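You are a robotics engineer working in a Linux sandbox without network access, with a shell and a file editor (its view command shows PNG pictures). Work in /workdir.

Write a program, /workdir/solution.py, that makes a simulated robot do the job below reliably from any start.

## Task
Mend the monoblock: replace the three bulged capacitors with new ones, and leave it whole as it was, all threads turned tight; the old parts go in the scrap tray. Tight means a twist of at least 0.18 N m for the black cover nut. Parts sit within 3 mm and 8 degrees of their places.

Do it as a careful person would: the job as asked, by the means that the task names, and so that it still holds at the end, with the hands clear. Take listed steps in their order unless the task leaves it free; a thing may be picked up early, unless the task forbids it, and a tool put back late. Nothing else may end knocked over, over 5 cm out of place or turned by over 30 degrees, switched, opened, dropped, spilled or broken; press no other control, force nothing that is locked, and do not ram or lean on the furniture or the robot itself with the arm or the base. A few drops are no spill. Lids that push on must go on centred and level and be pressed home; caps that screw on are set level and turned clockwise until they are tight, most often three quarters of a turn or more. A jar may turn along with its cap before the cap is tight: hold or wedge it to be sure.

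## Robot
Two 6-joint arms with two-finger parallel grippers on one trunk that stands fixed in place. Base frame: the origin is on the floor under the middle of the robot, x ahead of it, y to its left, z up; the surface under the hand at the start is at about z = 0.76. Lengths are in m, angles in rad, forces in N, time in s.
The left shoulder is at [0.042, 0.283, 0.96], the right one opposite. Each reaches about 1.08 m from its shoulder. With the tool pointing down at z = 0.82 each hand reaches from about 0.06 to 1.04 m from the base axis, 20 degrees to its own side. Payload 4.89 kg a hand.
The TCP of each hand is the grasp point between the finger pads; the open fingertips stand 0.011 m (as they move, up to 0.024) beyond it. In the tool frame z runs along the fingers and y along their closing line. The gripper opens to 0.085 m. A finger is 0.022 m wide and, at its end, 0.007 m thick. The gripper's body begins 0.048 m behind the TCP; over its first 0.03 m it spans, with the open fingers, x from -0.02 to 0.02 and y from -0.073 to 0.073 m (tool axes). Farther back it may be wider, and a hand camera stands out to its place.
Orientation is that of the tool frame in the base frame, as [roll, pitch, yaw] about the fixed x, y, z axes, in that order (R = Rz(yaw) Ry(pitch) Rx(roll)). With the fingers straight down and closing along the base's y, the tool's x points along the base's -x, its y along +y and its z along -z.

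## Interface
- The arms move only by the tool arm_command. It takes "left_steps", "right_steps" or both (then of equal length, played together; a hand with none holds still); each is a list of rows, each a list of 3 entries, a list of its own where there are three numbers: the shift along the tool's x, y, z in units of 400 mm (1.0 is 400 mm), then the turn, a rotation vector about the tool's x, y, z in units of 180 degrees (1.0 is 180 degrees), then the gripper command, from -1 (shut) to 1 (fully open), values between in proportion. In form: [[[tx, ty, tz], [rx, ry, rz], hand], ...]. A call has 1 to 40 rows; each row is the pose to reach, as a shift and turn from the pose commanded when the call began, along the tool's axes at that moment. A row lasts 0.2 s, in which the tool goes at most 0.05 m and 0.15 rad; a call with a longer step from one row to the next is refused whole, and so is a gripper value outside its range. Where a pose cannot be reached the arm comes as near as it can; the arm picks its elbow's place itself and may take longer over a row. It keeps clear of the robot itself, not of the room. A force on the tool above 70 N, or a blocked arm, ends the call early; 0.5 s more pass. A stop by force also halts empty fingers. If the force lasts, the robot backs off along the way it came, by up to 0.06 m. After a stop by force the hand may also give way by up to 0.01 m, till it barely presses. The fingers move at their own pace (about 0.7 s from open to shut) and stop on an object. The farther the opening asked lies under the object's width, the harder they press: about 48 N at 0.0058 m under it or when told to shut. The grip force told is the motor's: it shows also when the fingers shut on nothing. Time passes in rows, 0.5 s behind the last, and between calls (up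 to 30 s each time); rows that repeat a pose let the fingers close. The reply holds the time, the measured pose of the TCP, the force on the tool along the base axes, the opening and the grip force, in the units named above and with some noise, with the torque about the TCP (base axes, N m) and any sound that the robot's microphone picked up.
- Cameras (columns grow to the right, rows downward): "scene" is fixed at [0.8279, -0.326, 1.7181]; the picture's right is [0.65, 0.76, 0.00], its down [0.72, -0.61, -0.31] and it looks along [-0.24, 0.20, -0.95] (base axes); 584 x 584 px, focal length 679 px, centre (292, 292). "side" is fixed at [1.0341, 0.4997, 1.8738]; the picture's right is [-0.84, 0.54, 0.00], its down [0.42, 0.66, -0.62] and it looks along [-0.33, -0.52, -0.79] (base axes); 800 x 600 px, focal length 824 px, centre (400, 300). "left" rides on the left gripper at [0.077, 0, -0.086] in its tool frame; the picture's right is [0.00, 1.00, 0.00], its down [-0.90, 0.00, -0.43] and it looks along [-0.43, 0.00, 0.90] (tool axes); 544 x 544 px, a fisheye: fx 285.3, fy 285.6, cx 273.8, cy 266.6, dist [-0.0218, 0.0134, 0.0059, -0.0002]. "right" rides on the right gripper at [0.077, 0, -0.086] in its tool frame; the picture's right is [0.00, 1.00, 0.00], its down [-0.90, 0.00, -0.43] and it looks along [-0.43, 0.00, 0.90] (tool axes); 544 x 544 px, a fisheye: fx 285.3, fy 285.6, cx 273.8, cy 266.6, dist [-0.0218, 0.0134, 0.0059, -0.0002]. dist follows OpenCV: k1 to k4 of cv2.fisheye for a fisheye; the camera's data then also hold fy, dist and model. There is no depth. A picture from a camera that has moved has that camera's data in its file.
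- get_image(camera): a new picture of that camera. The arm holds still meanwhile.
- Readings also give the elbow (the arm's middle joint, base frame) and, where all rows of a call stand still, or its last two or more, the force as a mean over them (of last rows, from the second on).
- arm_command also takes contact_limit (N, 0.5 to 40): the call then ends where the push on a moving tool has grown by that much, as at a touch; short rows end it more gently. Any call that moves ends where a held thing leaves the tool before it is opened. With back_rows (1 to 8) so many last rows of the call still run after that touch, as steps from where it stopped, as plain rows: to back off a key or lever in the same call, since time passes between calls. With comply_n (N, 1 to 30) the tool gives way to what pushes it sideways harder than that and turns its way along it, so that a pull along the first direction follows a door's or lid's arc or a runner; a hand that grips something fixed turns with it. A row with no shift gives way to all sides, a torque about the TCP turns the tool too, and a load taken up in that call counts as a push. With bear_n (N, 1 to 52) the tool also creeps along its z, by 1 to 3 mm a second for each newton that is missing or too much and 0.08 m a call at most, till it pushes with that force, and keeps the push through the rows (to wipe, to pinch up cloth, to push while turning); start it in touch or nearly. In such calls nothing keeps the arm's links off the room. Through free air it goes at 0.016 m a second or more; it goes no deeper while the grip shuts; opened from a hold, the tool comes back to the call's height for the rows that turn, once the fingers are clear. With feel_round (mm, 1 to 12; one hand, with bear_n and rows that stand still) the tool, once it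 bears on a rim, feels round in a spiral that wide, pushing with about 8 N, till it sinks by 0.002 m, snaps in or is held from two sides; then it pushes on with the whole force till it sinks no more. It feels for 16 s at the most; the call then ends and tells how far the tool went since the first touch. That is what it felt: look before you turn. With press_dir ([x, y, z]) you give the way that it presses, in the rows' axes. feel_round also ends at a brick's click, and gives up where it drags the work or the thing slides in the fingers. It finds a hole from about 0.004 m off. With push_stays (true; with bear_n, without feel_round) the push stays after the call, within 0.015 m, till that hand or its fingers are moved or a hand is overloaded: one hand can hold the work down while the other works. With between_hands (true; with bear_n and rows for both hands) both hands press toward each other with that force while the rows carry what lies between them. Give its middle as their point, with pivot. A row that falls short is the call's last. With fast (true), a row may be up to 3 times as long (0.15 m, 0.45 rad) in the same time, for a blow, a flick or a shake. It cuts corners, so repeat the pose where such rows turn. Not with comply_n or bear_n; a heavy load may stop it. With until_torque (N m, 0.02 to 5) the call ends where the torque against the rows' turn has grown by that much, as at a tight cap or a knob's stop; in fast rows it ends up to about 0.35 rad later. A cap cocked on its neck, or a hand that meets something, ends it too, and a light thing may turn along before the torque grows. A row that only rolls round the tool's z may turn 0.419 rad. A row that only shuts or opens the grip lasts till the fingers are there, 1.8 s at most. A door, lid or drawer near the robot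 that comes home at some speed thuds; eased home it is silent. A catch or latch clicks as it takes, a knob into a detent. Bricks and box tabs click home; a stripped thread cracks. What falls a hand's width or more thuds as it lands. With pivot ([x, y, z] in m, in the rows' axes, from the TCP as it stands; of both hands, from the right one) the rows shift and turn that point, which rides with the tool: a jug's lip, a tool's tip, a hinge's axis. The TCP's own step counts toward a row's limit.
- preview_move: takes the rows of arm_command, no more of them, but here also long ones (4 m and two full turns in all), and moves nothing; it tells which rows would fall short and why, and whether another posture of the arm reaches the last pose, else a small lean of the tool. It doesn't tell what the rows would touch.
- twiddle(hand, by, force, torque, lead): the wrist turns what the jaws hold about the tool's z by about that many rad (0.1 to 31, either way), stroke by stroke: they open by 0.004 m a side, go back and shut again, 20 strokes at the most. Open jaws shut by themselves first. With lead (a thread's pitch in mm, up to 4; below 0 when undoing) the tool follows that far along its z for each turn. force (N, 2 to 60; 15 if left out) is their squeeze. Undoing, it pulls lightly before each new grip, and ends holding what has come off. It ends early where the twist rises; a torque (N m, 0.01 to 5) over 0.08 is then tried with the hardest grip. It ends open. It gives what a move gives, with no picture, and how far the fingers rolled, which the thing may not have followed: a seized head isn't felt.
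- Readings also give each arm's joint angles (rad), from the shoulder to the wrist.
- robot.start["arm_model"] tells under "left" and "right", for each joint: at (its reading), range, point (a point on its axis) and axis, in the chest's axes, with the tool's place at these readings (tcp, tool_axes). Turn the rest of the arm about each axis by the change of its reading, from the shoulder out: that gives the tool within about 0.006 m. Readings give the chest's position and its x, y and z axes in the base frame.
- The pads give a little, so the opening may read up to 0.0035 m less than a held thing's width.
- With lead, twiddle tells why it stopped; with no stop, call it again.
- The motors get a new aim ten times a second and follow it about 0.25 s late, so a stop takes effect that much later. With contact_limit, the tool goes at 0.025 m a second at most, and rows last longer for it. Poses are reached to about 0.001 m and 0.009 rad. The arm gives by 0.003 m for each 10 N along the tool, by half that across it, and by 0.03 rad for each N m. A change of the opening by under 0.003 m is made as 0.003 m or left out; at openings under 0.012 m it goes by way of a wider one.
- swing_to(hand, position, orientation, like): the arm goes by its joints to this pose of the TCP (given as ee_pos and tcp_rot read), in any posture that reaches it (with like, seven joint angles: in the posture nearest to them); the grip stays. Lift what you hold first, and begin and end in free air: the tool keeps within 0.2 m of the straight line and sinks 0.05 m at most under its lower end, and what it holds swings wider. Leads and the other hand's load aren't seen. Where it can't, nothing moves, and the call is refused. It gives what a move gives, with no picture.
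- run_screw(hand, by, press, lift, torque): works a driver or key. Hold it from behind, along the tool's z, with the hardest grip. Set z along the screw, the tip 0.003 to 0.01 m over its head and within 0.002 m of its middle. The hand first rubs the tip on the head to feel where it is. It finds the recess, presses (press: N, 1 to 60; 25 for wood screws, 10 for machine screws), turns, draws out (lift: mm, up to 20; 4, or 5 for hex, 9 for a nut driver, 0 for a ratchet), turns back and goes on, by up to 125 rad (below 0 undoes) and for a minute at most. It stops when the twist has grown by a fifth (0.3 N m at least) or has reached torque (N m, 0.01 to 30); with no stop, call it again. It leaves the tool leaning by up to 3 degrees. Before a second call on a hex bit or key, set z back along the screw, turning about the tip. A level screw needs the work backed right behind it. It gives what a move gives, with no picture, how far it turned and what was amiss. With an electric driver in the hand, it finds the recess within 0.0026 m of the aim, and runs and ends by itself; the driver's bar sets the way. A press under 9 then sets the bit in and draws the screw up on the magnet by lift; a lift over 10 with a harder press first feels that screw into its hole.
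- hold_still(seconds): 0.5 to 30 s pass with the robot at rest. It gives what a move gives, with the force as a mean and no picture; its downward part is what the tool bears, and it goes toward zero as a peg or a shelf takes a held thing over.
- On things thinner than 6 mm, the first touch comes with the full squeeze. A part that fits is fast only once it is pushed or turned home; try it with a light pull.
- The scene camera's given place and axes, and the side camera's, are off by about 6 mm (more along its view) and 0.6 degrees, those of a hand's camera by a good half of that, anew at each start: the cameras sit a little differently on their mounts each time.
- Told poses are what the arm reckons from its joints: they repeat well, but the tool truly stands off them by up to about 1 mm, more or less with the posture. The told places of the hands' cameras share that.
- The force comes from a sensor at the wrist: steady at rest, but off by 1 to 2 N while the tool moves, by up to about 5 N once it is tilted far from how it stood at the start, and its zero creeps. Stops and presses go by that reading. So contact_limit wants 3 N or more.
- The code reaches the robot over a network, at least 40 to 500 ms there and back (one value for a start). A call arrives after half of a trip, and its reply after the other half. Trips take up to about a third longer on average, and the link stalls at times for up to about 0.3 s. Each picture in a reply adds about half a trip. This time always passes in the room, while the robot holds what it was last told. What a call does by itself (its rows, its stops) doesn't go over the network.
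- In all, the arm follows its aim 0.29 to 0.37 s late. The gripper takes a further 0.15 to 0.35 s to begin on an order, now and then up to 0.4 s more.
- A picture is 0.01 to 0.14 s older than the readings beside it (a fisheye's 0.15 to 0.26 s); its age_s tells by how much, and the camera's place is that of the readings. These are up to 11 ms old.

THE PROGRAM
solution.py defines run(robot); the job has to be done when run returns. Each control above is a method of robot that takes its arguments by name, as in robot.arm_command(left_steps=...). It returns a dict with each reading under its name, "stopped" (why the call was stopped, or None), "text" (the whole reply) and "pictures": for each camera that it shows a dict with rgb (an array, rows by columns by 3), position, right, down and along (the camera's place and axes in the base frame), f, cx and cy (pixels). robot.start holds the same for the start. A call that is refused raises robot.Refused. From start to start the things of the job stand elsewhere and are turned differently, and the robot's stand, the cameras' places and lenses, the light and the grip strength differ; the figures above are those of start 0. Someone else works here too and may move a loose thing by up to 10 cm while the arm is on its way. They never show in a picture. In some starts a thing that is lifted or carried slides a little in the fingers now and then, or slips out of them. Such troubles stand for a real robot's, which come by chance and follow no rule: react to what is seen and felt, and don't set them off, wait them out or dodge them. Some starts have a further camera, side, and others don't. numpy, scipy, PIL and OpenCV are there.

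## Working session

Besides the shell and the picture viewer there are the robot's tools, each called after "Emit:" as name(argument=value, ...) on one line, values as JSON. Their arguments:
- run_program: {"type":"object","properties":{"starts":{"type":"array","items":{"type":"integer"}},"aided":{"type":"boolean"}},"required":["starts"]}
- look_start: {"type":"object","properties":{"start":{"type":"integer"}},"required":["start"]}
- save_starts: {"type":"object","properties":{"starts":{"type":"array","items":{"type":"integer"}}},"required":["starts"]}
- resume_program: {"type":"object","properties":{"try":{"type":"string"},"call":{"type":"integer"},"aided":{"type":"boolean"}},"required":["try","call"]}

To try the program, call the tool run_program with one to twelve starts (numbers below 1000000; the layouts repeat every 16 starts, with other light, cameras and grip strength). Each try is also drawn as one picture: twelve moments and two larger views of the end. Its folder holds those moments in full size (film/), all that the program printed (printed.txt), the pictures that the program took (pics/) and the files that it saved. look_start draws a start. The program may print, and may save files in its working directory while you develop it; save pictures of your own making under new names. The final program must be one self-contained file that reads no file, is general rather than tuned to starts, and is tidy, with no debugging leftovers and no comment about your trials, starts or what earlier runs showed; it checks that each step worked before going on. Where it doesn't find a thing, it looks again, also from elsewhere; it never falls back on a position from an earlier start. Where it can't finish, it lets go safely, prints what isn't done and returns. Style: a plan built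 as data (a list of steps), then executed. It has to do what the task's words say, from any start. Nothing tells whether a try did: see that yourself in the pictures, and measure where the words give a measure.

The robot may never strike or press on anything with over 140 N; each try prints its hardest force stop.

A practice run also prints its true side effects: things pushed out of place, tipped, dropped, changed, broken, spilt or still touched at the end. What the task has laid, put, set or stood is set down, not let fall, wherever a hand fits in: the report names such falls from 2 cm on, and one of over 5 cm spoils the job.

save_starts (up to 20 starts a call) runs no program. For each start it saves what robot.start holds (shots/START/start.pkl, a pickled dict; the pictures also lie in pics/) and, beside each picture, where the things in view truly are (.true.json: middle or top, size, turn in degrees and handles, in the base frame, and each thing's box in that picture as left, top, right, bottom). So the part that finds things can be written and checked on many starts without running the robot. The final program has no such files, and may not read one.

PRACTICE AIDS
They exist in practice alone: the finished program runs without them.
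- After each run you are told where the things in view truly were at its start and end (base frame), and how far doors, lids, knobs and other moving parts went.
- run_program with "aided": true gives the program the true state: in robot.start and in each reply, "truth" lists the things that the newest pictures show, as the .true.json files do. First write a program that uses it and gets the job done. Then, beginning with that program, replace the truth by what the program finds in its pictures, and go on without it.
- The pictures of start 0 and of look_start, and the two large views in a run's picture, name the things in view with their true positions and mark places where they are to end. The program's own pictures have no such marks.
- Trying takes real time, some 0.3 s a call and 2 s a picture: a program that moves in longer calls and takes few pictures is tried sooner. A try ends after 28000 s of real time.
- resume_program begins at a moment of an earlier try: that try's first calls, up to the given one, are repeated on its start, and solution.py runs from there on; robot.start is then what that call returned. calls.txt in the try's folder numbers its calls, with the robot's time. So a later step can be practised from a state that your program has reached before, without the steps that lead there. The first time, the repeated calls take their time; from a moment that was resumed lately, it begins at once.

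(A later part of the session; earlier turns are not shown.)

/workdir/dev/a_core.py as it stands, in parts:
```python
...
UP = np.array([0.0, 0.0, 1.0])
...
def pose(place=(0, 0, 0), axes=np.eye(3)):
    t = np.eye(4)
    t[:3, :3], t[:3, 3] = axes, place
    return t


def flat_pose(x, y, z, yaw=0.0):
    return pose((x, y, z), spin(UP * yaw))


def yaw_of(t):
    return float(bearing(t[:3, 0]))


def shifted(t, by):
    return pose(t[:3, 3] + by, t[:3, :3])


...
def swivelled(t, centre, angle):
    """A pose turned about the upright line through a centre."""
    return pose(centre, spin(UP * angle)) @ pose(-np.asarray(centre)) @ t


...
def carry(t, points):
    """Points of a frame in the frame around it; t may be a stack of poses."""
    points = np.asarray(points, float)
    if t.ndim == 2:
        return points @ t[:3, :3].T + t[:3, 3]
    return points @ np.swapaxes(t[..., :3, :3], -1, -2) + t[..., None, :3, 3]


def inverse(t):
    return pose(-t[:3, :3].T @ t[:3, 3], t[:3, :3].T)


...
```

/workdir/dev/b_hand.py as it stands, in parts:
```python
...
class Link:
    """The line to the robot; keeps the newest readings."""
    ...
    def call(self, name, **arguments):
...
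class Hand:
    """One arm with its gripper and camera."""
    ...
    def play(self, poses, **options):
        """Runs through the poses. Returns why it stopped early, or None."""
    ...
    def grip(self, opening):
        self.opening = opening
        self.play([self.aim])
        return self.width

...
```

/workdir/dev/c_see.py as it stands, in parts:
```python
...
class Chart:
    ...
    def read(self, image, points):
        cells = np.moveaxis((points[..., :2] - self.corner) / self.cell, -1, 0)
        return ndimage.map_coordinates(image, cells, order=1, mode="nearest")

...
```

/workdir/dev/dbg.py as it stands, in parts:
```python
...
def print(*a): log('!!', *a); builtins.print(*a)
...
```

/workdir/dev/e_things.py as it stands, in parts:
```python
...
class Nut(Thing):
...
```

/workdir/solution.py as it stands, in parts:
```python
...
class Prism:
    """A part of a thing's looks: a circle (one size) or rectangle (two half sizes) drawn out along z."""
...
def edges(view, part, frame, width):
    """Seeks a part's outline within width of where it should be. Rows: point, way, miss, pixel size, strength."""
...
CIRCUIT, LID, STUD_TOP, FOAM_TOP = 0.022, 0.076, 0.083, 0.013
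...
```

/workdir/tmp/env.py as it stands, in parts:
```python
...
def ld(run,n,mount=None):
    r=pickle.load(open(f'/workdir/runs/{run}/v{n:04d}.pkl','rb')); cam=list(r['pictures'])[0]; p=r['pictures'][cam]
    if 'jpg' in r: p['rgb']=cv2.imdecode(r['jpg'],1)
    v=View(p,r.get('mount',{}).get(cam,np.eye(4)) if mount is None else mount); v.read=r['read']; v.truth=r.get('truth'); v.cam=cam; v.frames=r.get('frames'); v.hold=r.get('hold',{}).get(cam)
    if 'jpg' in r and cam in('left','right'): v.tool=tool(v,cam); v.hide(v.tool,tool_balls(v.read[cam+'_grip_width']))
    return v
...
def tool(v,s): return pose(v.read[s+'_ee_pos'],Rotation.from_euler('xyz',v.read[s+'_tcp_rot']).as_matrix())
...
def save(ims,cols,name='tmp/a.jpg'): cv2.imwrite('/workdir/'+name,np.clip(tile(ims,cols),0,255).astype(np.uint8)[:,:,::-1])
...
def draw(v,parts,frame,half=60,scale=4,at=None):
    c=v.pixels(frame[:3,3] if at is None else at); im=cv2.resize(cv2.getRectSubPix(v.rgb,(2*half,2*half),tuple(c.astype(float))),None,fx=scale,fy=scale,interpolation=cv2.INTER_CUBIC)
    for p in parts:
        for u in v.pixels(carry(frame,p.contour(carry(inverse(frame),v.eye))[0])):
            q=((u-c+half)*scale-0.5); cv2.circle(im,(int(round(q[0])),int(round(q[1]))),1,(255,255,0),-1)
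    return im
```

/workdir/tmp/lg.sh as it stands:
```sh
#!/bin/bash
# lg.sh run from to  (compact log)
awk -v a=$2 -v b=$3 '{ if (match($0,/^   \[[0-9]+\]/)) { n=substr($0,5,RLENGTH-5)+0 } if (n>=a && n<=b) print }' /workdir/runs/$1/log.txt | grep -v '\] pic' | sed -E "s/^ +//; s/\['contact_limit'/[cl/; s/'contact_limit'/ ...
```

View /workdir/tmp/a.jpg

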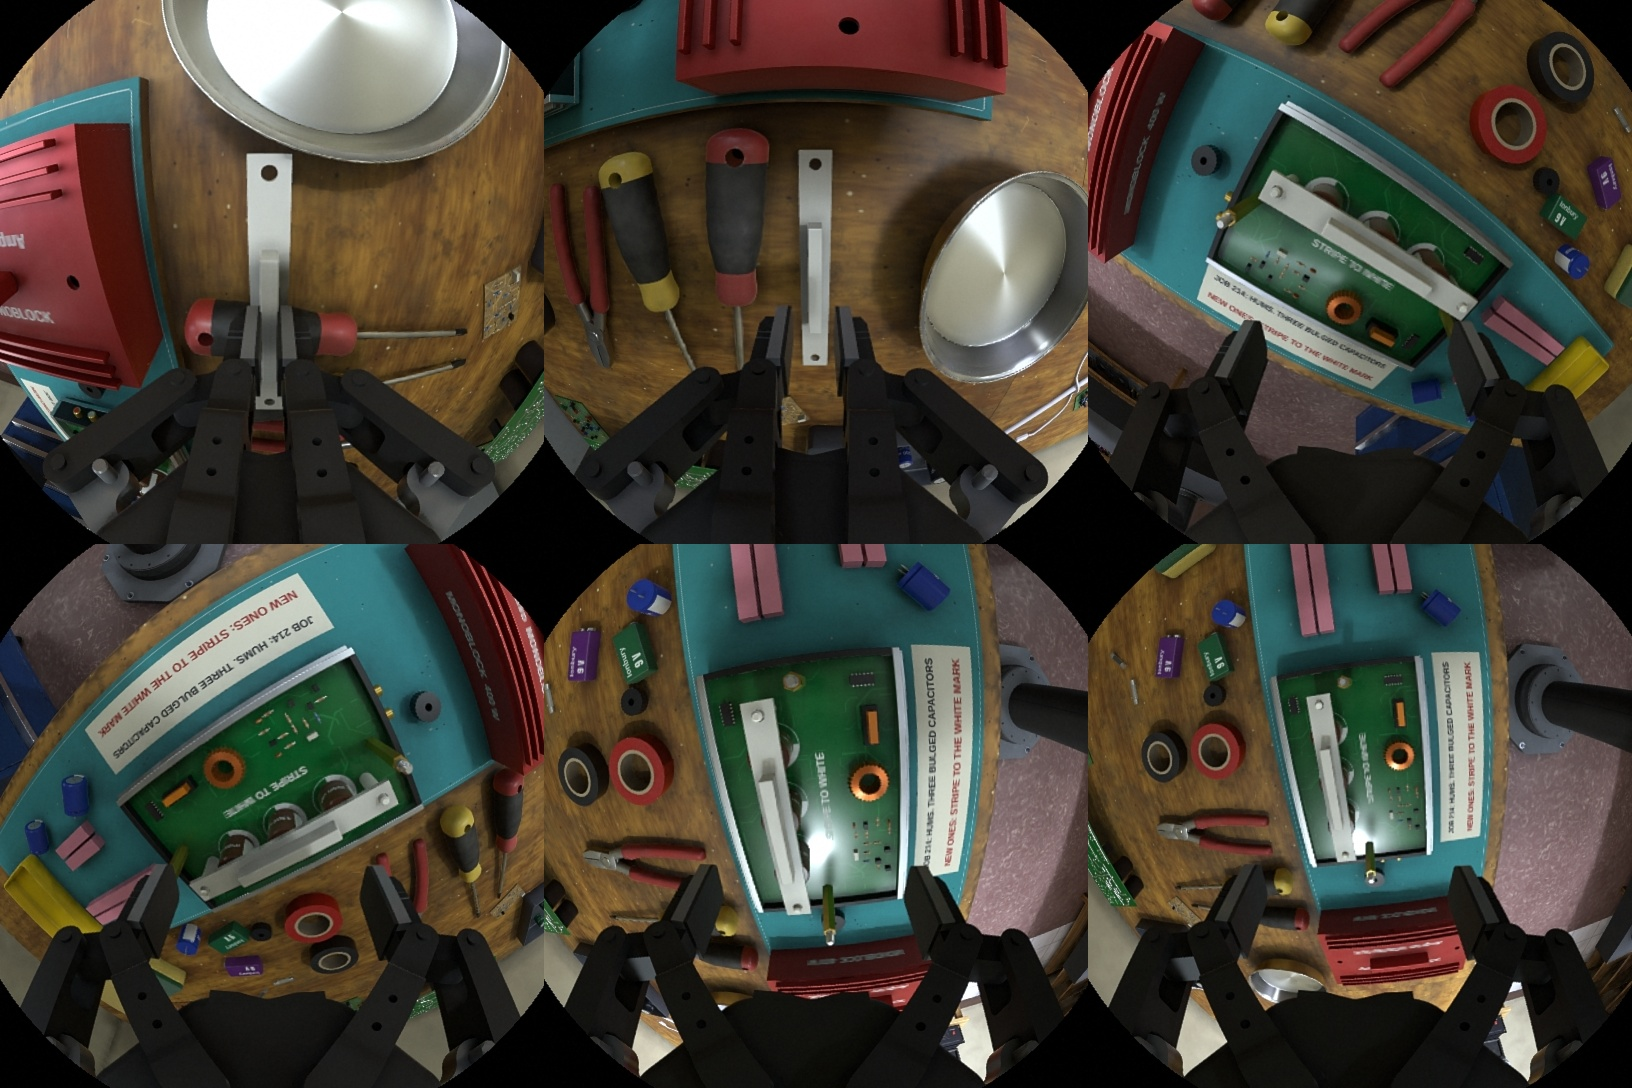

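```bash
cd /workdir; tmp/lg.sh 014_start0 415 470 125| grep -vE '^\[.*n6 ' | head -64; echo ...; tmp/lg.sh 014_start0 690 725 150
```

```text
[415] 605.1 L n3 0.7381 -0.0102 0.9179 y1.571 F -1.3 -0.7 0.9 Tz 0.01 w 0.0245 0.0  
== step 8 screw a cover nut tight call 415
nut_work cover nut<0.7376 0.1290 0.7722 y-90.0> -> (left 0.0000 2.8000) 
[416] 607.2 L n3 0.7379 0.0737 0.9006 y1.534 F -1.3 -1.0 0.6 Tz 0.02 w 0.0853 0.0  
locate left cover<0.7380 -0.0102 0.8026 y-0.0> [0.    0.083 0.053] -> (view view view) 
[422] 612.8 L n3 0.7366 0.1293 0.8842 y-2.407 F -0.7 -0.4 -0.4 Tz 0.01 w 0.0853 0.0  
locate left cover nut<0.7376 0.1285 0.7722 y-90.0> -> (view view view) 
choose cover nut<0.7376 0.1285 0.7722 y-90.0> arr arr -> (left <0.0000 0.0000 0.0277 y180.0> 0.0370) cpu 0.0
[428] 623.9 L n30 0.7369 0.1287 0.8400 y-1.570 F -0.4 -0.4 0.7 Tz 0.02 w 0.0372 0.1  
unmoved cover nut<0.7376 0.1285 0.7722 y-90.0> -> True 
[430] 625.1 L n2 0.7375 0.1282 0.8401 y-1.570 F -0.5 -0.6 0.5 Tz 0.01 w 0.0372 0.0  
[431] 626.5 L n2 0.7371 0.1283 0.8218 y-1.570 F -0.2 -0.5 0.9 Tz 0.0 w 0.0372 0.0 {cl: 5} 
[432] 627.6 L n2 0.7387 0.1287 0.8220 y-1.570 F -0.5 -0.4 0.6 Tz 0.02 w 0.0372 0.0  
[433] 628.6 L n2 0.7371 0.1282 0.8218 y-1.570 F -0.3 -0.3 0.1 Tz 0.02 w 0.0372 0.1  
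[434] 629.7 L n2 0.7371 0.1282 0.8218 y-1.570 F -0.7 -0.3 0.2 Tz 0.01 w 0.0372 0.0  
[435] 632.0 L n8 0.7375 0.1289 0.7996 y-1.570 F -0.1 -0.2 0.9 Tz 0.01 w 0.0369 0.1 {cl: 4.0} 
[436] 634.0 L n1 0.7375 0.1289 0.7995 y-1.570 F -0.2 -0.1 1.2 Tz 0.02 w 0.0236 47.0  
[437] 635.7 L n5 0.7376 0.1287 0.8187 y-1.570 F -0.7 0.2 0.5 Tz -0.01 w 0.0236 46.8 {cl: 15} 
[438] 643.1 L n33 0.7389 0.0727 0.9078 y2.329 F -0.8 -0.4 0.0 Tz 0.01 w 0.0236 46.9  
hold cover nut match 0.49 shift [-2.43 -0.01 -0.39] turn [-0.    0.18  0.  ]
unmoved cover<0.7380 -0.0102 0.8026 y-0.0> -> True 
[440] 644.1 L n1 0.7402 0.0713 0.9079 y2.329 F -1.1 -0.2 -0.2 Tz 0.01 w 0.0236 47.0  
[441] 645.8 L n5 0.7406 0.0711 0.8880 y2.329 F -0.6 -0.2 0.3 Tz 0.01 w 0.0236 46.4 {cl: 5} 
[442] 646.9 L n2 0.7400 0.0705 0.8868 y2.329 F -0.9 -0.8 -0.2 Tz 0.01 w 0.0236 46.9  
[443] 648.0 L n2 0.7399 0.0704 0.8879 y2.329 F -0.4 -0.5 -0.1 Tz 0.01 w 0.0236 46.6  
[444] 649.0 L n2 0.7399 0.0704 0.8879 y2.329 F -0.6 -0.6 -0.3 Tz 0.01 w 0.0236 46.6  
[445] 650.9 L n9 0.7398 0.0711 0.8827 y2.329 F -1.1 -0.8 0.4 Tz 0.01 w 0.0236 47.0 {cl: 3.0} STOP6 the force on the tool chan
lower left <0.7381 0.0728 0.8556 y133.3> -> 0.0002 
[446] 654.4 L n14 0.7399 0.0711 0.8827 y3.013 F -0.8 -1.2 3.5 Tz 0.03 w 0.0236 47.1  
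[447] 655.5 L n2 0.7399 0.0712 0.8827 y3.013 F -1.1 -1.0 3.4 Tz 0.03 w 0.0236 46.6  
[448] 656.8 L n3 0.7398 0.0712 0.8839 y3.018 F -0.9 -0.5 0.2 Tz 0.02 w 0.0236 46.5  
holds_fast left -> False 
[449] 657.6 L n1 0.7400 0.0713 0.8989 y3.018 F -0.5 -0.4 -0.4 Tz 0.02 w 0.0236 46.7  
[450] 666.4 L n40 0.7406 0.0698 0.9067 y2.064 F -0.3 -0.5 0.4 Tz 0.0 w 0.0236 46.6  
[451] 667.6 L n3 0.7408 0.0699 0.9072 y2.327 F -1.2 0.1 0.0 Tz 0.01 w 0.0236 46.5  
hold cover nut match 0.49 shift [-0.04 -0.01 -0.02] turn [-0.    0.02  0.  ]
unmoved cover<0.7380 -0.0102 0.8026 y-0.0> -> True 
[453] 668.6 L n1 0.7408 0.0699 0.9072 y2.327 F -1.0 -0.1 -0.3 Tz 0.01 w 0.0236 46.1  
[454] 670.3 L n5 0.7411 0.0693 0.8875 y2.327 F -0.8 -0.4 0.4 Tz 0.01 w 0.0236 46.5 {cl: 5} 
[455] 671.4 L n2 0.7402 0.0699 0.8874 y2.327 F -0.6 -0.5 -0.1 Tz 0.03 w 0.0236 46.2  
[456] 672.5 L n2 0.7397 0.0693 0.8871 y2.327 F -0.1 -0.5 -0.4 Tz 0.03 w 0.0236 46.3  
[457] 673.6 L n2 0.7411 0.0694 0.8873 y2.327 F -0.1 -0.5 -0.4 Tz 0.02 w 0.0236 46.9  
[458] 675.4 L n9 0.7413 0.0693 0.8824 y2.327 F -0.5 -0.2 1.1 Tz 0.01 w 0.0236 46.7 {cl: 3.0} STOP6 the force on the tool chan
lower left <0.7384 0.0716 0.8556 y133.3> -> -0.0001 
[459] 678.9 L n14 0.7411 0.0692 0.8824 y3.013 F -1.0 -0.4 3.2 Tz 0.03 w 0.0236 46.3  
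[460] 680.0 L n2 0.7411 0.0692 0.8824 y3.011 F -1.2 -0.6 3.4 Tz 0.03 w 0.0236 46.7  
[461] 681.2 L n3 0.7410 0.0694 0.8835 y3.016 F -0.8 -0.5 0.2 Tz 0.01 w 0.0236 46.6  
holds_fast left -> False 
[462] 682.1 L n1 0.7410 0.0694 0.8990 y3.016 F -1.0 0.1 -0.3 Tz 0.0 w 0.0236 45.7  
[463] 690.8 L n40 0.7404 0.0698 0.9066 y2.062 F -0.8 -0.3 -0.6 Tz 0.01 w 0.0236 46.4  
[464] 692.1 L n3 0.7405 0.0698 0.9071 y2.327 F -1.2 -0.5 -0.1 Tz 0.0 w 0.0236 46.4  
hold cover nut match 0.49 shift [-0.05 -0.01 -0.02] turn [-0.    0.02  0.  ]
unmoved cover<0.7380 -0.0102 0.8026 y-0.0> -> True 
[466] 693.1 L n1 0.7405 0.0698 0.9070 y2.327 F -0.9 -0.3 -0.1 Tz 0.0 w 0.0236 46.6  
[467] 694.8 L n5 0.7404 0.0700 0.8875 y2.327 F -0.8 -0.8 0.1 Tz 0.02 w 0.0236 46.5 {cl: 5} 
[468] 696.7 L n9 0.7405 0.0700 0.8823 y2.327 F -0.7 -0.5 1.8 Tz 0.03 w 0.0236 46.5 {cl: 3.0} STOP7 the force on the tool chan
lower left <0.7384 0.0722 0.8556 y133.3> -> -0.0002 
[469] 700.2 L n14 0.7403 0.0697 0.8822 y3.014 F -0.9 -0.9 3.5 Tz 0.02 w 0.0236 46.5  
[470] 701.2 L n2 0.7404 0.0698 0.8822 y3.014 F -1.0 -0.8 3.8 Tz 0.01 w 0.0236 46.3  
...
[690] 1099.0 L n1 0.7384 0.0722 0.8759 y2.304 F -1.0 -0.2 0.6 Tz 0.02 w 0.0332 0.0  
[691] 1099.9 L n1 0.7383 0.0722 0.8758 y2.351 F -1.2 -1.2 1.1 Tz 0.02 w 0.0332 0.0  
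[692] 1101.2 L n3 0.7383 0.0723 0.8757 y2.351 F -1.0 -1.1 0.9 Tz 0.02 w 0.0332 0.1  
[693] 1103.3 L n1 0.7383 0.0722 0.8758 y2.349 F -0.7 -1.4 1.2 Tz -0.04 w 0.0236 46.6  
[694] 1109.2 L n40 0.7382 0.0723 0.8757 y2.028 F -0.4 -0.3 1.0 Tz -0.14 w 0.0232 46.3 {'until_torque': 0.28} STOP12 the torque grew by the amount aske
[695] 1110.4 L n3 0.7382 0.0723 0.8757 y2.032 F 0.1 -0.6 1.0 Tz -0.05 w 0.0232 45.6  
[696] 1111.7 L n1 0.7382 0.0723 0.8758 y2.032 F -0.7 -0.6 1.0 Tz 0.01 w 0.0353 0.0  
[697] 1112.8 L n2 0.7381 0.0725 0.9005 y2.032 F -1.4 -0.4 0.4 Tz -0.01 w 0.0353 0.1  
!! screw a cover nut tight: a cover nut is not tight on the cover
[698] 1114.1 L n1 0.7381 0.0724 0.9006 y2.032 F -1.3 -0.5 0.2 Tz -0.01 w 0.0431 0.1  
[699] 1116.0 L n6 0.7379 0.0723 0.9305 y2.032 F -1.2 -0.3 0.2 Tz 0.01 w 0.0431 0.1 {cl: 15} 
nut_work cover nut<0.7382 0.0723 0.8471 y-0.1> -> (left 0.0000 2.8000) 
[700] 1117.7 L n5 0.7384 0.0726 0.9027 y1.531 F -1.2 -0.3 0.7 Tz 0.01 w 0.0853 0.0  
[702] 1119.7 L n6 0.7383 0.0724 0.9029 y-0.466 F -0.9 -0.4 0.6 Tz 0.03 w 0.0853 0.2  
[704] 1121.6 L n6 0.7383 0.0723 0.9023 y-2.470 F -1.0 -0.7 1.2 Tz 0.01 w 0.0853 0.2  
locate left cover<0.7384 -0.0103 0.8023 y0.1> [0.    0.083 0.06 ] -> (view view view) 
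[706] 1130.0 L n37 0.7383 0.0724 0.9157 y2.330 F -0.7 -0.6 0.4 Tz 0.0 w 0.0353 0.0  
unmoved cover nut<0.7381 0.0722 0.8480 y0.1> -> True 
[708] 1131.5 L n2 0.7384 0.0723 0.8980 y2.329 F -1.3 -0.5 0.5 Tz 0.0 w 0.0353 0.0 {cl: 5} 
[709] 1132.6 L n2 0.7383 0.0724 0.8980 y2.329 F -1.2 -0.4 0.5 Tz 0.01 w 0.0353 0.1  
[710] 1133.7 L n2 0.7377 0.0717 0.8972 y2.329 F -0.7 -0.3 0.5 Tz 0.02 w 0.0353 0.1  
[711] 1134.8 L n2 0.7378 0.0717 0.8973 y2.329 F -0.9 -0.1 0.4 Tz 0.01 w 0.0353 0.1  
[712] 1137.0 L n8 0.7385 0.0723 0.8754 y2.329 F -1.0 -0.5 0.6 Tz 0.02 w 0.0353 0.2 {cl: 4.0} 
[713] 1139.0 L n1 0.7385 0.0723 0.8754 y2.330 F 0.1 -0.3 0.9 Tz 0.08 w 0.0239 46.8  
[714] 1139.8 L n14 0.7385 0.0723 0.8754 y2.262 F -0.7 -0.3 0.9 Tz -0.06 w 0.0232 44.4 {'until_torque': 0.12} STOP2 the torque grew by the amount asked
[715] 1141.1 L n1 0.7385 0.0723 0.8754 y2.283 F -0.4 -0.5 1.2 Tz 0.02 w 0.0332 0.0  
[716] 1142.0 L n1 0.7385 0.0723 0.8754 y2.350 F -0.5 -0.5 0.5 Tz 0.01 w 0.0332 0.1  
[717] 1143.3 L n3 0.7385 0.0723 0.8753 y2.350 F -0.6 -0.2 0.8 Tz 0.01 w 0.0332 0.2  
[718] 1145.4 L n1 0.7385 0.0723 0.8754 y2.348 F -0.4 0.1 0.5 Tz 0.0 w 0.0236 46.4  
[719] 1150.7 L n40 0.7385 0.0723 0.8754 y2.041 F -1.0 -0.2 1.2 Tz -0.22 w 0.0232 45.4 {'until_torque': 0.28} STOP12 the torque grew by the amount aske
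[720] 1152.0 L n3 0.7385 0.0723 0.8754 y2.046 F -1.5 -0.7 1.2 Tz -0.07 w 0.0232 45.5  
[721] 1153.3 L n1 0.7385 0.0723 0.8754 y2.056 F -1.2 -0.4 1.1 Tz 0.02 w 0.0353 0.0  
[722] 1154.4 L n2 0.7381 0.0723 0.9000 y2.056 F -1.0 -0.2 0.1 Tz 0.01 w 0.0353 0.0  
!! screw a cover nut tight: a cover nut is not tight on the cover
[723] 1155.7 L n1 0.7381 0.0723 0.9001 y2.056 F -0.9 -0.2 0.0 Tz 0.0 w 0.0431 0.1  
[724] 1157.5 L n6 0.7384 0.0724 0.9303 y2.056 F -1.1 -0.5 0.0 Tz 0.01 w 0.0431 0.1 {cl: 15} 
!! LEFT 3 t 1157.5
```

```bash
cd /workdir; tmp/lg.sh 014_start0 625 672 135| grep -vE '^\[.*n6 ' | head -64; grep -nE '^==|^!!' runs/014_start11/log.txt | cut -c1-120; grep -E 'locate' runs/014_start11/log.txt | cut -c1-70
```

```text
[625] 963.3 L n2 0.7393 0.0703 0.8885 y2.325 F -0.2 -0.5 0.5 Tz 0.02 w 0.0236 46.4  
[626] 965.3 L n9 0.7392 0.0702 0.8827 y2.325 F -0.7 -0.6 1.6 Tz 0.01 w 0.0236 45.7 {cl: 3.0} STOP7 the force on the tool changed by as 
lower left <0.7379 0.0727 0.8555 y103.3> -> -0.0001 
[627] 968.8 L n14 0.7392 0.0706 0.8826 y3.011 F -1.4 -0.9 3.5 Tz 0.02 w 0.0236 46.4  
[628] 969.8 L n2 0.7393 0.0706 0.8826 y3.009 F -1.4 -0.8 3.4 Tz 0.02 w 0.0236 45.9  
[629] 971.1 L n3 0.7394 0.0706 0.8847 y3.015 F -1.1 -0.9 -0.3 Tz 0.02 w 0.0236 45.7  
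holds_fast left -> False 
[630] 972.0 L n1 0.7394 0.0706 0.8994 y3.015 F -0.7 -0.4 0.0 Tz 0.0 w 0.0236 46.6  
[631] 980.7 L n40 0.7401 0.0708 0.9073 y2.062 F -0.4 -1.0 0.4 Tz 0.01 w 0.0236 46.5  
[632] 982.0 L n3 0.7401 0.0707 0.9078 y2.331 F -1.0 -0.2 0.7 Tz 0.01 w 0.0236 45.8  
hold cover nut match 0.43 shift [ 2.1  -0.    0.53] turn [-0.   -0.09 -0.  ]
unmoved cover<0.7378 -0.0103 0.8025 y-0.1> -> True 
[634] 983.0 L n1 0.7388 0.0719 0.9076 y2.329 F -0.3 -0.9 0.4 Tz 0.01 w 0.0236 46.2  
[635] 984.5 L n4 0.7388 0.0721 0.8887 y2.329 F -1.0 -0.6 0.7 Tz 0.02 w 0.0236 46.3 {cl: 5} 
[636] 985.5 L n2 0.7387 0.0720 0.8877 y2.329 F -0.8 -0.6 0.4 Tz 0.01 w 0.0236 46.3  
[637] 986.6 L n2 0.7389 0.0720 0.8886 y2.329 F -0.9 -0.2 0.4 Tz 0.0 w 0.0236 46.2  
[638] 987.7 L n2 0.7389 0.0720 0.8885 y2.329 F -0.8 -0.3 0.4 Tz 0.0 w 0.0236 46.3  
[639] 989.5 L n9 0.7385 0.0723 0.8816 y2.329 F -0.8 -0.6 0.7 Tz 0.0 w 0.0236 46.3 {cl: 3.0} STOP6 the force on the tool changed by as m
lower left <0.7382 0.0726 0.8555 y103.3> -> -0.0017 
[640] 993.0 L n14 0.7387 0.0724 0.8806 y3.014 F -1.2 -1.1 0.6 Tz 0.04 w 0.0232 46.2  
[641] 994.1 L n2 0.7387 0.0725 0.8806 y3.016 F -1.2 -1.2 0.6 Tz -0.01 w 0.0232 45.5  
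[642] 995.4 L n3 0.7387 0.0725 0.8806 y3.016 F -1.2 -1.1 -7.5 Tz 0.0 w 0.0232 45.7  
[643] 996.3 L n1 0.7387 0.0725 0.8806 y3.016 F -2.1 -0.4 -3.0 Tz -0.01 w 0.0232 46.0  
holds_fast left -> True 
[644] 997.5 L n1 0.7387 0.0724 0.8807 y3.016 F -1.0 -0.7 0.2 Tz 0.02 w 0.0332 0.0  
[645] 1001.0 L n14 0.7385 0.0724 0.8810 y2.334 F -0.9 -0.8 0.5 Tz 0.01 w 0.0332 0.0  
[646] 1003.2 L n1 0.7385 0.0724 0.8811 y2.332 F -0.8 -0.6 0.6 Tz 0.01 w 0.0236 46.2  
[647] 1006.6 L n14 0.7384 0.0725 0.8803 y3.013 F -0.9 -0.2 0.8 Tz 0.04 w 0.0236 45.7 {'until_torque': 0.12} 
[648] 1007.9 L n1 0.7384 0.0725 0.8803 y3.011 F -0.8 -0.4 0.5 Tz 0.01 w 0.0332 0.1  
[649] 1011.4 L n14 0.7383 0.0724 0.8804 y2.330 F -0.7 -1.3 0.8 Tz 0.02 w 0.0332 0.1  
[650] 1013.3 L n1 0.7384 0.0725 0.8805 y2.330 F -1.0 -1.2 0.8 Tz 0.02 w 0.0239 46.8  
[651] 1016.8 L n14 0.7384 0.0727 0.8794 y3.015 F -1.0 -0.8 0.5 Tz 0.04 w 0.0239 46.3 {'until_torque': 0.12} 
[652] 1018.1 L n1 0.7384 0.0727 0.8795 y3.015 F -0.8 -0.8 0.6 Tz 0.02 w 0.0329 0.1  
[653] 1021.6 L n14 0.7381 0.0726 0.8786 y2.332 F -1.5 -0.9 0.6 Tz 0.02 w 0.0329 0.1  
[654] 1023.5 L n1 0.7383 0.0727 0.8786 y2.330 F -0.7 -0.7 0.6 Tz -0.01 w 0.0236 46.0  
[655] 1027.0 L n14 0.7382 0.0727 0.8782 y3.014 F -1.1 -0.4 -0.2 Tz 0.02 w 0.0236 46.5 {'until_torque': 0.12} 
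[656] 1028.2 L n1 0.7382 0.0727 0.8782 y3.014 F -1.2 -0.5 -0.1 Tz -0.01 w 0.0332 0.0  
[657] 1031.7 L n14 0.7381 0.0727 0.8782 y2.331 F -1.2 -0.6 0.5 Tz 0.0 w 0.0332 0.0  
[658] 1033.8 L n1 0.7382 0.0728 0.8782 y2.331 F -0.9 -1.0 0.3 Tz 0.03 w 0.0236 46.0  
[659] 1037.3 L n14 0.7382 0.0728 0.8771 y3.011 F -1.5 -1.0 1.1 Tz 0.03 w 0.0236 46.2 {'until_torque': 0.12} 
[660] 1038.6 L n1 0.7382 0.0728 0.8771 y3.011 F -1.3 -1.1 1.1 Tz 0.0 w 0.0332 0.0  
[661] 1042.1 L n14 0.7385 0.0724 0.8771 y2.329 F -0.6 -0.8 0.9 Tz 0.02 w 0.0332 0.1  
[662] 1044.4 L n1 0.7386 0.0725 0.8772 y2.329 F -0.6 -0.5 1.1 Tz 0.01 w 0.0239 46.4  
[663] 1048.4 L n14 0.7390 0.0725 0.8761 y3.013 F -0.4 -1.1 1.6 Tz 0.03 w 0.0239 46.9 {'until_torque': 0.12} 
[664] 1049.5 L n1 0.7390 0.0725 0.8761 y3.013 F -0.5 -1.3 1.4 Tz 0.01 w 0.0329 0.1  
[665] 1053.0 L n14 0.7389 0.0724 0.8762 y2.330 F -1.2 -1.1 0.7 Tz 0.01 w 0.0329 0.0  
[666] 1055.1 L n1 0.7387 0.0722 0.8762 y2.329 F -1.2 -1.2 0.8 Tz 0.01 w 0.0236 46.8  
[667] 1058.1 L n14 0.7385 0.0729 0.8754 y-2.020 F -0.7 -0.6 0.1 Tz -0.12 w 0.0232 45.5 {'until_torque': 0.12} STOP13 the torque grew by
[668] 1059.4 L n1 0.7385 0.0729 0.8755 y-1.993 F -1.1 -1.1 0.5 Tz 0.01 w 0.0332 0.1  
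[669] 1062.3 L n11 0.7385 0.0729 0.8754 y2.348 F -1.3 -0.8 0.7 Tz 0.01 w 0.0332 0.1  
[670] 1063.6 L n3 0.7385 0.0729 0.8755 y2.346 F -1.4 -0.8 0.6 Tz 0.01 w 0.0332 0.1  
[671] 1065.7 L n1 0.7383 0.0727 0.8755 y2.344 F -2.0 -0.3 1.9 Tz -0.08 w 0.0239 46.0  
[672] 1069.9 L n40 0.7383 0.0729 0.8755 y2.084 F -0.6 -0.4 1.2 Tz -0.17 w 0.0232 44.6 {'until_torque': 0.28} STOP10 the torque grew by 
1:== step 0 find the monoblock call 0
6:== step 1 look the bench over call 4
41:== step 2 unscrew a cover nut call 38
135:== step 3 unscrew a cover nut call 117
324:== step 4 lift off the cover call 279
365:== step 5 lift off the hold-down bar call 312
406:== step 6 put the hold-down bar back call 346
443:== step 7 put the cover back call 376
479:== step 8 screw a cover nut tight call 405
553:!! screw a cover nut tight: a cover nut is not tight on the cover
580:!! screw a cover nut tight: a cover nut is not tight on the cover
609:!! screw a cover nut tight: a cover nut is not tight on the cover
638:!! screw a cover nut tight: a cover nut is not tight on the cover
667:!! screw a cover nut tight: a cover nut is not tight on the cover
670:!! LEFT 3 t 978.0
   locate right cover<0.8881 -0.1089 0.8026 y0.1 z[0. 0. 1.]> [ 0.    
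   locate right cover nut<0.8102 -0.2374 0.7726 y0.0 z[0. 0. 1.]> -> (
   locate right cover<0.8877 -0.1090 0.8024 y0.0 z[0. 0. 1.]> [0.    0
   locate right cover nut<0.8455 0.0486 0.7725 y90.0 z[0. 0. 1.]> -> (
   locate right cover<0.8884 -0.1084 0.8023 y-0.1 z[0. 0. 1.]> -> (vie
   locate right cover<0.8726 -0.6393 0.7612 y-90.2 z[0. 0. 1.]> -> (vi
   locate right hold-down bar<0.9123 -0.1438 0.8257 y6.5 z[0. 0. 1.]> 
   locate right chassis<0.8906 -0.1445 0.7727 y5.9 z[0. 0. 1.]> [0.022
   locate right hold-down bar<0.8091 0.0714 0.7743 y6.3 z[0. 0. 1.]> -
   locate right chassis<0.8901 -0.1449 0.7734 y6.1 z[0. 0. 1.]> [0.   
   locate right cover<0.8728 -0.6392 0.7608 y-90.2 z[0. 0. 1.]> -> (vi
   locate right cover<0.8906 -0.1450 0.8025 y6.1 z[0. 0. 1.]> [0.    0
   locate right cover nut<0.8460 0.0464 0.7724 y90.0 z[0. 0. 1.]> -> (
   locate right cover<0.8910 -0.1441 0.8026 y5.6 z[0. 0. 1.]> [0.    0
   locate right cover<0.8928 -0.1442 0.8021 y5.9 z[0. 0. 1.]> [0.    0
   locate right cover<0.8927 -0.1442 0.8023 y5.8 z[0. 0. 1.]> [0.    0
   locate right cover<0.8929 -0.1441 0.8019 y5.9 z[0. 0. 1.]> [0.    0
```

```bash
cd /workdir; cat > tmp/t1.py <<'E'
exec(open('tmp/env.py').read())
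r='014_start0'
ims=[]
for n in (101,439,452):
    v=ld(r,n); nut=Nut()
    f=v.tool@v.hold[1]
    im=draw(v,nut.looks,f,60,4); ims.append(im*1.6)
    print([ (t['name'],t.get('centre')) for t in v.truth if 'nut' in t['name']], f[:3,3])
save(ims,3)
E
python3 tmp/t1.py
```

```text
[('black cover nut', [0.738, 0.073, 0.855]), ('black cover nut', [0.877, -0.111, 0.791])] [ 0.8771 -0.1112  0.7855]
[('black cover nut', [0.739, 0.073, 0.887]), ('black cover nut', [0.879, -0.11, 0.767])] [0.7386 0.073  0.8805]
[('black cover nut', [0.741, 0.07, 0.887]), ('black cover nut', [0.879, -0.11, 0.767])] [0.7388 0.072  0.8803]
```

View /workdir/tmp/a.jpg

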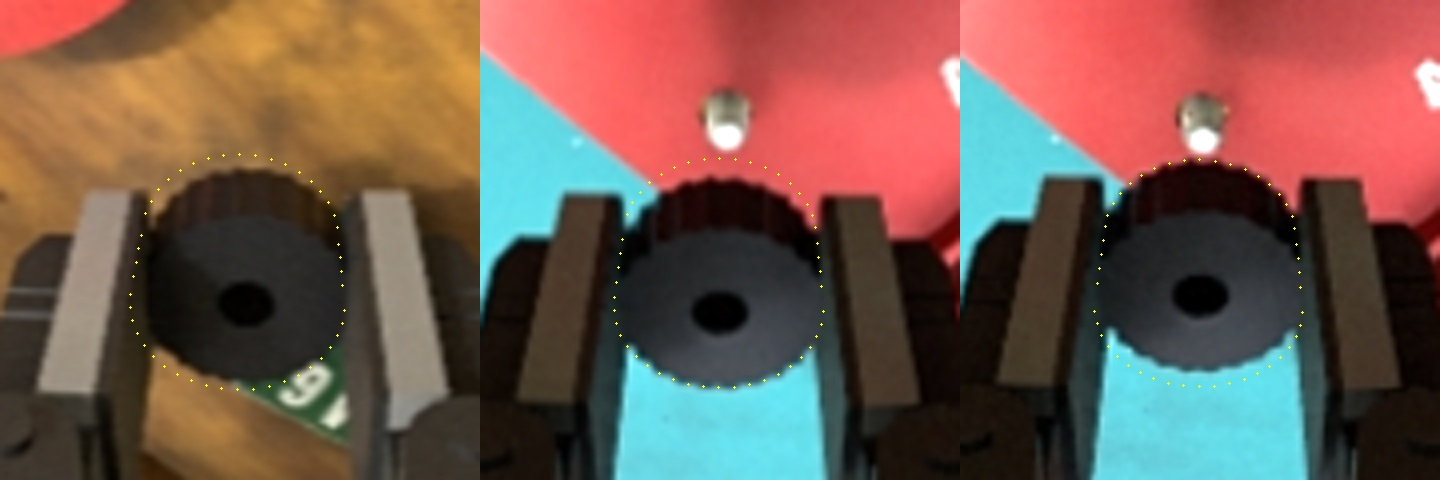

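```bash
cd /workdir; tmp/lg.sh 014_start11 279 316 170| grep -vE '^\[.*n6 ' | head -44
```

```text
locate right cover nut<0.8455 0.0486 0.7725 y90.0> -> (view view view) 
== step 4 lift off the cover call 279
[280] 504.1 R n5 0.8874 -0.1099 0.9083 y-1.643 F 0.0 0.8 0.5 Tz 0.01 w 0.0853 0.0  
locate right cover<0.8884 -0.1084 0.8023 y-0.1> -> (view view view) 
choose cover<0.8884 -0.1084 0.8023 y-0.1> arr arr -> (right <0.0000 0.0000 0.0750 y-90.0> 0.0250) cpu 0.0
[286] 510.7 R n7 0.8882 -0.1088 0.9172 y1.568 F 0.1 0.3 -0.3 Tz 0.01 w 0.0252 0.1  
unmoved cover<0.8884 -0.1084 0.8023 y-0.1> -> True 
[288] 512.3 R n2 0.8880 -0.1088 0.8990 y1.568 F 0.0 0.3 0.4 Tz 0.04 w 0.0252 0.1 {cl: 5} 
[289] 513.4 R n2 0.8880 -0.1088 0.8990 y1.568 F 0.2 0.3 0.7 Tz 0.04 w 0.0252 0.1  
[290] 514.5 R n2 0.8891 -0.1086 0.8989 y1.568 F 0.1 0.3 0.4 Tz 0.03 w 0.0252 0.1  
[291] 515.6 R n2 0.8879 -0.1078 0.9002 y1.568 F 0.6 0.2 0.1 Tz 0.02 w 0.0252 0.0  
[292] 517.9 R n8 0.8878 -0.1078 0.8778 y1.568 F 0.2 0.5 0.4 Tz 0.02 w 0.0252 0.1 {cl: 4.0} 
[293] 519.5 R n1 0.8878 -0.1078 0.8779 y1.570 F 0.3 0.0 0.6 Tz 0.07 w 0.0119 25.7  
[294] 523.5 R n17 0.8886 -0.1080 0.9425 y1.568 F 0.3 0.6 -3.3 Tz 0.01 w 0.0119 25.8 {cl: 15} 
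[295] 527.5 R n15 0.8782 -0.6391 0.8624 y-0.002 F 0.0 0.2 -2.8 Tz 0.03 w 0.0119 25.4  
hold cover match 0.40 shift [-6.74  0.    0.6 ] turn [0.   1.87 0.01]
[297] 528.6 R n1 0.8695 -0.6393 0.8615 y-0.002 F 0.4 0.1 -3.4 Tz 0.01 w 0.0119 25.7  
[298] 530.1 R n4 0.8693 -0.6392 0.8440 y-0.003 F 0.9 0.7 0.0 Tz 0.03 w 0.0119 25.7 {cl: 5} 
[299] 531.2 R n2 0.8698 -0.6393 0.8419 y-0.002 F -0.1 -0.2 -0.3 Tz 0.05 w 0.0119 25.2  
[300] 532.3 R n2 0.8696 -0.6399 0.8421 y-0.004 F 0.2 0.7 -1.8 Tz -0.02 w 0.0119 25.5  
[301] 533.4 R n2 0.8696 -0.6399 0.8421 y-0.002 F 0.0 0.2 -2.4 Tz -0.01 w 0.0119 25.5  
[302] 534.6 R n9 0.8694 -0.6400 0.8413 y-0.002 F 0.5 0.5 -2.9 Tz 0.01 w 0.0119 25.4 {cl: 3.0} STOP3 the force on the tool changed by as much
lower right <0.8780 -0.6396 0.7615 y-90.2> -> 0.0038 
[303] 535.5 R n1 0.8697 -0.6401 0.8416 y-0.002 F 0.3 0.3 -3.0 Tz 0.02 w 0.0119 25.8  
[304] 537.0 R n1 0.8698 -0.6395 0.8423 y-0.002 F 0.4 0.7 -0.1 Tz 0.0 w 0.0235 0.1  
[305] 538.3 R n3 0.8685 -0.6398 0.8818 y-0.002 F 0.2 0.3 -0.4 Tz -0.01 w 0.0235 0.0  
unmoved cover<0.8780 -0.6396 0.7615 y-90.2> -> False 
[307] 542.0 R n14 0.8784 -0.6390 0.8576 y1.740 F -0.2 0.3 0.3 Tz 0.02 w 0.0853 0.0  
locate right cover<0.8726 -0.6393 0.7612 y-90.2> -> (view view view) 
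== step 5 lift off the hold-down bar call 312
[313] 549.9 R n13 0.9074 -0.1085 0.8917 y-1.648 F 0.3 0.3 0.2 Tz 0.01 w 0.0853 0.1  
```

```bash
cd /workdir; cat > dev/x4.py <<'E'

np.set_printoptions(precision=4, suppress=True)
def run(robot):
    link = Link(robot); h = Hand(link, 'left'); h.opening = 0.017
    def wind(a, step=0.4, rest=0, **o):
        s = h.aim
        return h.play([shifted(swivelled(s, s[:3, 3], t), UP * t * 0.001 / 6.283) for t in list(np.linspace(0, a, int(abs(a) / step) + 2)[1:]) + [a] * rest], **o)
    def rep(tag): print(tag, '%.3f %.3f' % (yaw_of(h.now), yaw_of(h.aim)), h.twist, h.push, h.width)
    wind(-3.7, rest=2); rep('a')
    for k in range(22):
        wind(-0.05, rest=2); rep('s')
        if h.twist > 0.42: break
    h.grip(0.033); rep('open')
    wind(1.0, rest=2); rep('back')
    h.grip(0.017); rep('shut')
    for k in range(12):
        wind(-0.03, rest=2); rep('t')
    h.grip(0.033); rep('open')
    h.grip(0.017); rep('shut')
    for k in range(14):
        wind(0.03, rest=2); rep('u')
    h.grip(0.033); rep('open')
    r = link.call('twiddle', hand='left', by=-3.0, force=20, torque=0.3, lead=1.0); print(r['text'][:500])
E
cat dev/a_core.py dev/b_hand.py dev/x4.py > solution.py
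cat > tmp/t1.py <<'E'
exec(open('tmp/env.py').read())
def sides(views,part,frame,width=0.005):
    for v in views:
        rows=edges(v,part,frame,width); eye=carry(inverse(frame),v.eye)
        out=[]
        for name,ax,s in (('+x',0,1),('-x',0,-1),('+y',1,1),('-y',1,-1)):
            half=np.abs(part.points).max(0)
            k=(np.abs(rows[:,ax]*s-half[ax])<1e-6)&(rows[:,8]>0.3)
            if k.sum()>2:
                out.append('%s z%.3f n%d miss %.1f way(%.2f %.2f)'%(name,rows[k,2][0],k.sum(),1000*np.median(rows[k,6]),np.median(rows[k,3+ax])*s,np.median(rows[k,5])))
        print(' | '.join(out))
r='014_start0'
vs=[ld(r,n) for n in (248,250,252,279,281,283,285,287,289)]
sides(vs,Prism('green',(0.061,0.096),0.03,CIRCUIT,count=80),flat_pose(0.738,-0.01,0.772))
print([t for t in vs[0].truth if 'chassis' in t['name'] or 'mono' in t['name']])
for n in (439,452,465,423,425,427,114,116,118):
    v=ld(r,n); t=min([t for t in v.truth if 'nut' in t['name']],key=lambda t:np.linalg.norm(np.array(t['centre'])-v.tool[:3,3]))
    f=flat_pose(*t['centre'])@pose(-UP*0.007)
    rows=edges(v,Prism('black',0.0118,0,0.014,count=60),f,0.004); rows=rows[rows[:,8]>0.4]
    print(n,*['z%.3f n%d miss %.1f wz %.2f |'%(z,k.sum(),1000*np.median(rows[k,6]),np.median(rows[k,5])) for z in (0,0.014) for k in [(abs(rows[:,2]-z)<1e-6)&(abs(rows[:,5])>0.35)] if k.sum()])
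E
python3 tmp/t1.py
```

```text
+x z0.022 n24 miss 1.1 way(0.97 0.25) | -x z0.022 n20 miss 2.4 way(0.93 0.36) | +y z0.022 n10 miss 4.6 way(0.73 0.69) | -y z0.022 n16 miss -0.1 way(1.00 0.07)
+x z0.022 n24 miss 2.8 way(0.87 0.49) | -x z0.022 n24 miss -0.2 way(1.00 0.08) | +y z0.022 n16 miss 1.3 way(0.96 0.27) | -y z0.022 n14 miss 0.1 way(0.81 0.59)
+x z0.030 n24 miss -1.3 way(0.99 -0.16) | -x z0.022 n24 miss 4.7 way(0.78 0.63) | +y z0.022 n16 miss 1.0 way(0.96 0.27) | -y z0.022 n12 miss 0.4 way(0.81 0.59)
+x z0.030 n24 miss -1.4 way(1.00 -0.05) | -x z0.022 n24 miss 4.4 way(0.82 0.57) | +y z0.022 n16 miss 1.1 way(0.96 0.27) | -y z0.022 n12 miss 0.2 way(0.80 0.60)
+x z0.022 n24 miss 3.3 way(0.82 0.57) | -x z0.030 n24 miss -0.5 way(1.00 -0.04) | +y z0.022 n16 miss 0.9 way(0.96 0.26) | -y z0.022 n11 miss 0.4 way(0.80 0.60)
+x z0.022 n24 miss 2.1 way(0.93 0.36) | -x z0.022 n24 miss 1.3 way(0.97 0.26) | +y z0.022 n12 miss 4.5 way(0.73 0.69) | -y z0.022 n16 miss 0.2 way(1.00 0.08)
+x z0.022 n24 miss 1.6 way(0.96 0.27) | -x z0.022 n24 miss 0.4 way(0.98 0.19) | +y z0.022 n6 miss 3.1 way(0.82 0.57) | -y z0.022 n16 miss 0.1 way(1.00 0.06)
+x z0.022 n24 miss 2.0 way(0.89 0.45) | -x z0.030 n24 miss -0.6 way(1.00 -0.03) | +y z0.022 n14 miss 0.4 way(0.98 0.19) | -y z0.022 n12 miss 0.3 way(0.88 0.48)
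+x z0.030 n24 miss -1.3 way(1.00 -0.04) | -x z0.022 n24 miss 3.3 way(0.89 0.45) | +y z0.022 n14 miss 0.5 way(0.98 0.20) | -y z0.022 n12 miss 0.0 way(0.88 0.48)
[{'name': 'monoblock chassis', 'centre': [0.738, -0.007, 0.813], 'size': [0.207, 0.13, 0.083], 'yaw': -90.0, 'tilt': 0, 'foot_top_z': [0.772, 0.855]}]
439 z0.000 n16 miss -2.7 wz -0.48 | z0.014 n17 miss 0.6 wz 0.65 |
452 z0.000 n17 miss -2.5 wz -0.48 | z0.014 n17 miss 0.5 wz 0.65 |
465 z0.000 n17 miss -2.1 wz -0.49 | z0.014 n16 miss -0.0 wz 0.66 |
423 z0.014 n15 miss 0.6 wz 0.42 |
425 z0.014 n15 miss -0.1 wz 0.43 |
427 z0.014 n15 miss -0.3 wz 0.42 |
114 z0.000 n12 miss -2.0 wz -0.42 | z0.014 n14 miss 0.3 wz 0.49 |
116 z0.000 n12 miss -2.1 wz -0.42 | z0.014 n21 miss 0.2 wz 0.54 |
118 z0.000 n13 miss -1.9 wz -0.43 | z0.014 n22 miss 0.1 wz 0.54 |
```

Emit:
resume_program(try="014_start0", call=666)

```text
start 0: the program crashed; ended at 1055 s after 0 calls; force stops 0; side effects: ca nut0 is still touched; picture: runs/015_start0/film.png
truly, at the start (base frame, m): finned cover middle [0.738, -0.01, 0.835], turned -90.0 degrees; new capacitor middle [0.645, -0.253, 0.784], turned 47.0 degrees; new capacitor middle [0.845, -0.19, 0.778], turned -49.0 degrees; new capacitor middle [0.646, -0.162, 0.784], turned 46.0 degrees; black cover nut middle [0.738, 0.073, 0.855], turned -90.0 degrees; black cover nut middle [0.738, -0.093, 0.855], turned -90.0 degrees; scrap tray top [0.723, -0.342, 0.776], turned -90.0 degrees; scrap tray middle [0.723, -0.342, 0.784], turned -90.0 degrees; monoblock chassis middle [0.738, -0.007, 0.813], turned -90.0 degrees; teal job board middle [0.708, -0.03, 0.772], turned -90.0 degrees; cross screwdriver middle [0.94, 0.19, 0.775], turned -6.0 degrees; flat screwdriver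 middle [0.95, 0.135, 0.775], turned 5.0 degrees; sponge middle [0.9, -0.32, 0.776]; steel parts dish middle [0.92, 0.37, 0.781], turned -90.0 degrees; pliers middle [0.94, 0.042, 0.768], turned -10.0 degrees; insulating tape middle [0.89, -0.05, 0.769], turned -90.0 degrees
truly, at the end (base frame, m): finned cover middle [0.738, -0.01, 0.835], turned -90.0 degrees; new capacitor middle [0.645, -0.253, 0.785], turned 47.0 degrees; new capacitor middle [0.845, -0.19, 0.778], turned -49.0 degrees; new capacitor middle [0.646, -0.161, 0.785], turned 46.0 degrees; black cover nut middle [0.738, 0.073, 0.855], turned 21.0 degrees; black cover nut middle [0.879, -0.11, 0.767], turned 34.0 degrees; scrap tray top [0.723, -0.342, 0.776], turned -90.0 degrees; monoblock chassis middle [0.738, -0.007, 0.813], turned -90.0 degrees; teal job board middle [0.708, -0.03, 0.772], turned -90.0 degrees; pliers middle [0.94, 0.042, 0.768], turned -10.0 degrees; insulating tape middle [0.89, -0.05, 0.769], turned -90.0 degrees; flat screwdriver middle [0.95, 0.135, 0.775], turned 5.0 degrees; cross screwdriver middle [0.94, 0.19, 0.775], turned -6.0 degrees; block battery middle [0.87, -0.152, 0.768], turned -80.0 degrees; insulating tape middle [0.97, -0.06, 0.769], turned -90.0 degrees; block battery middle [0.929, -0.172, 0.768], turned -110.0 degrees
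Traceback (most recent call last):
  File "solution.py", line 361, in run
    link = Link(robot); h = Hand(link, 'left'); h.opening = 0.017
                            ~~~~^^^^^^^^^^^^^^
  File "solution.py", line 261, in __init__
    self.camera = inverse(self.now) @ View(link.robot.start["pictures"][side]).told
                                           ~~~~~~~~~~~~~~~~~~~~~~~~~~~~^^^^^^
KeyError: 'left'
```

```bash
cd /workdir; sed -i 's/^def run(robot):/def run(robot):\n    robot.start["pictures"] = robot.get_image(camera="left")["pictures"]/' dev/x4.py; cat dev/a_core.py dev/b_hand.py dev/x4.py > solution.py
cat > tmp/t1.py <<'E'
exec(open('tmp/env.py').read())
ims=[]
for r,n,f in (('014_start0',248,flat_pose(0.738,-0.01,0.772)),('014_start0',281,flat_pose(0.738,-0.01,0.772)),('014_start11',348,flat_pose(0.89,-0.1447,0.772,0.105)),('014_start11',350,flat_pose(0.89,-0.1447,0.772,0.105))):
    v=ld(r,n)
    ims.append(draw(v,[Prism('green',(0.060,0.095),0.03,count=40)],f,190,2.1,at=carry(f,(0,0,0.022))))
save(ims,2)
E
python3 tmp/t1.py
```

```text
(no output)
```

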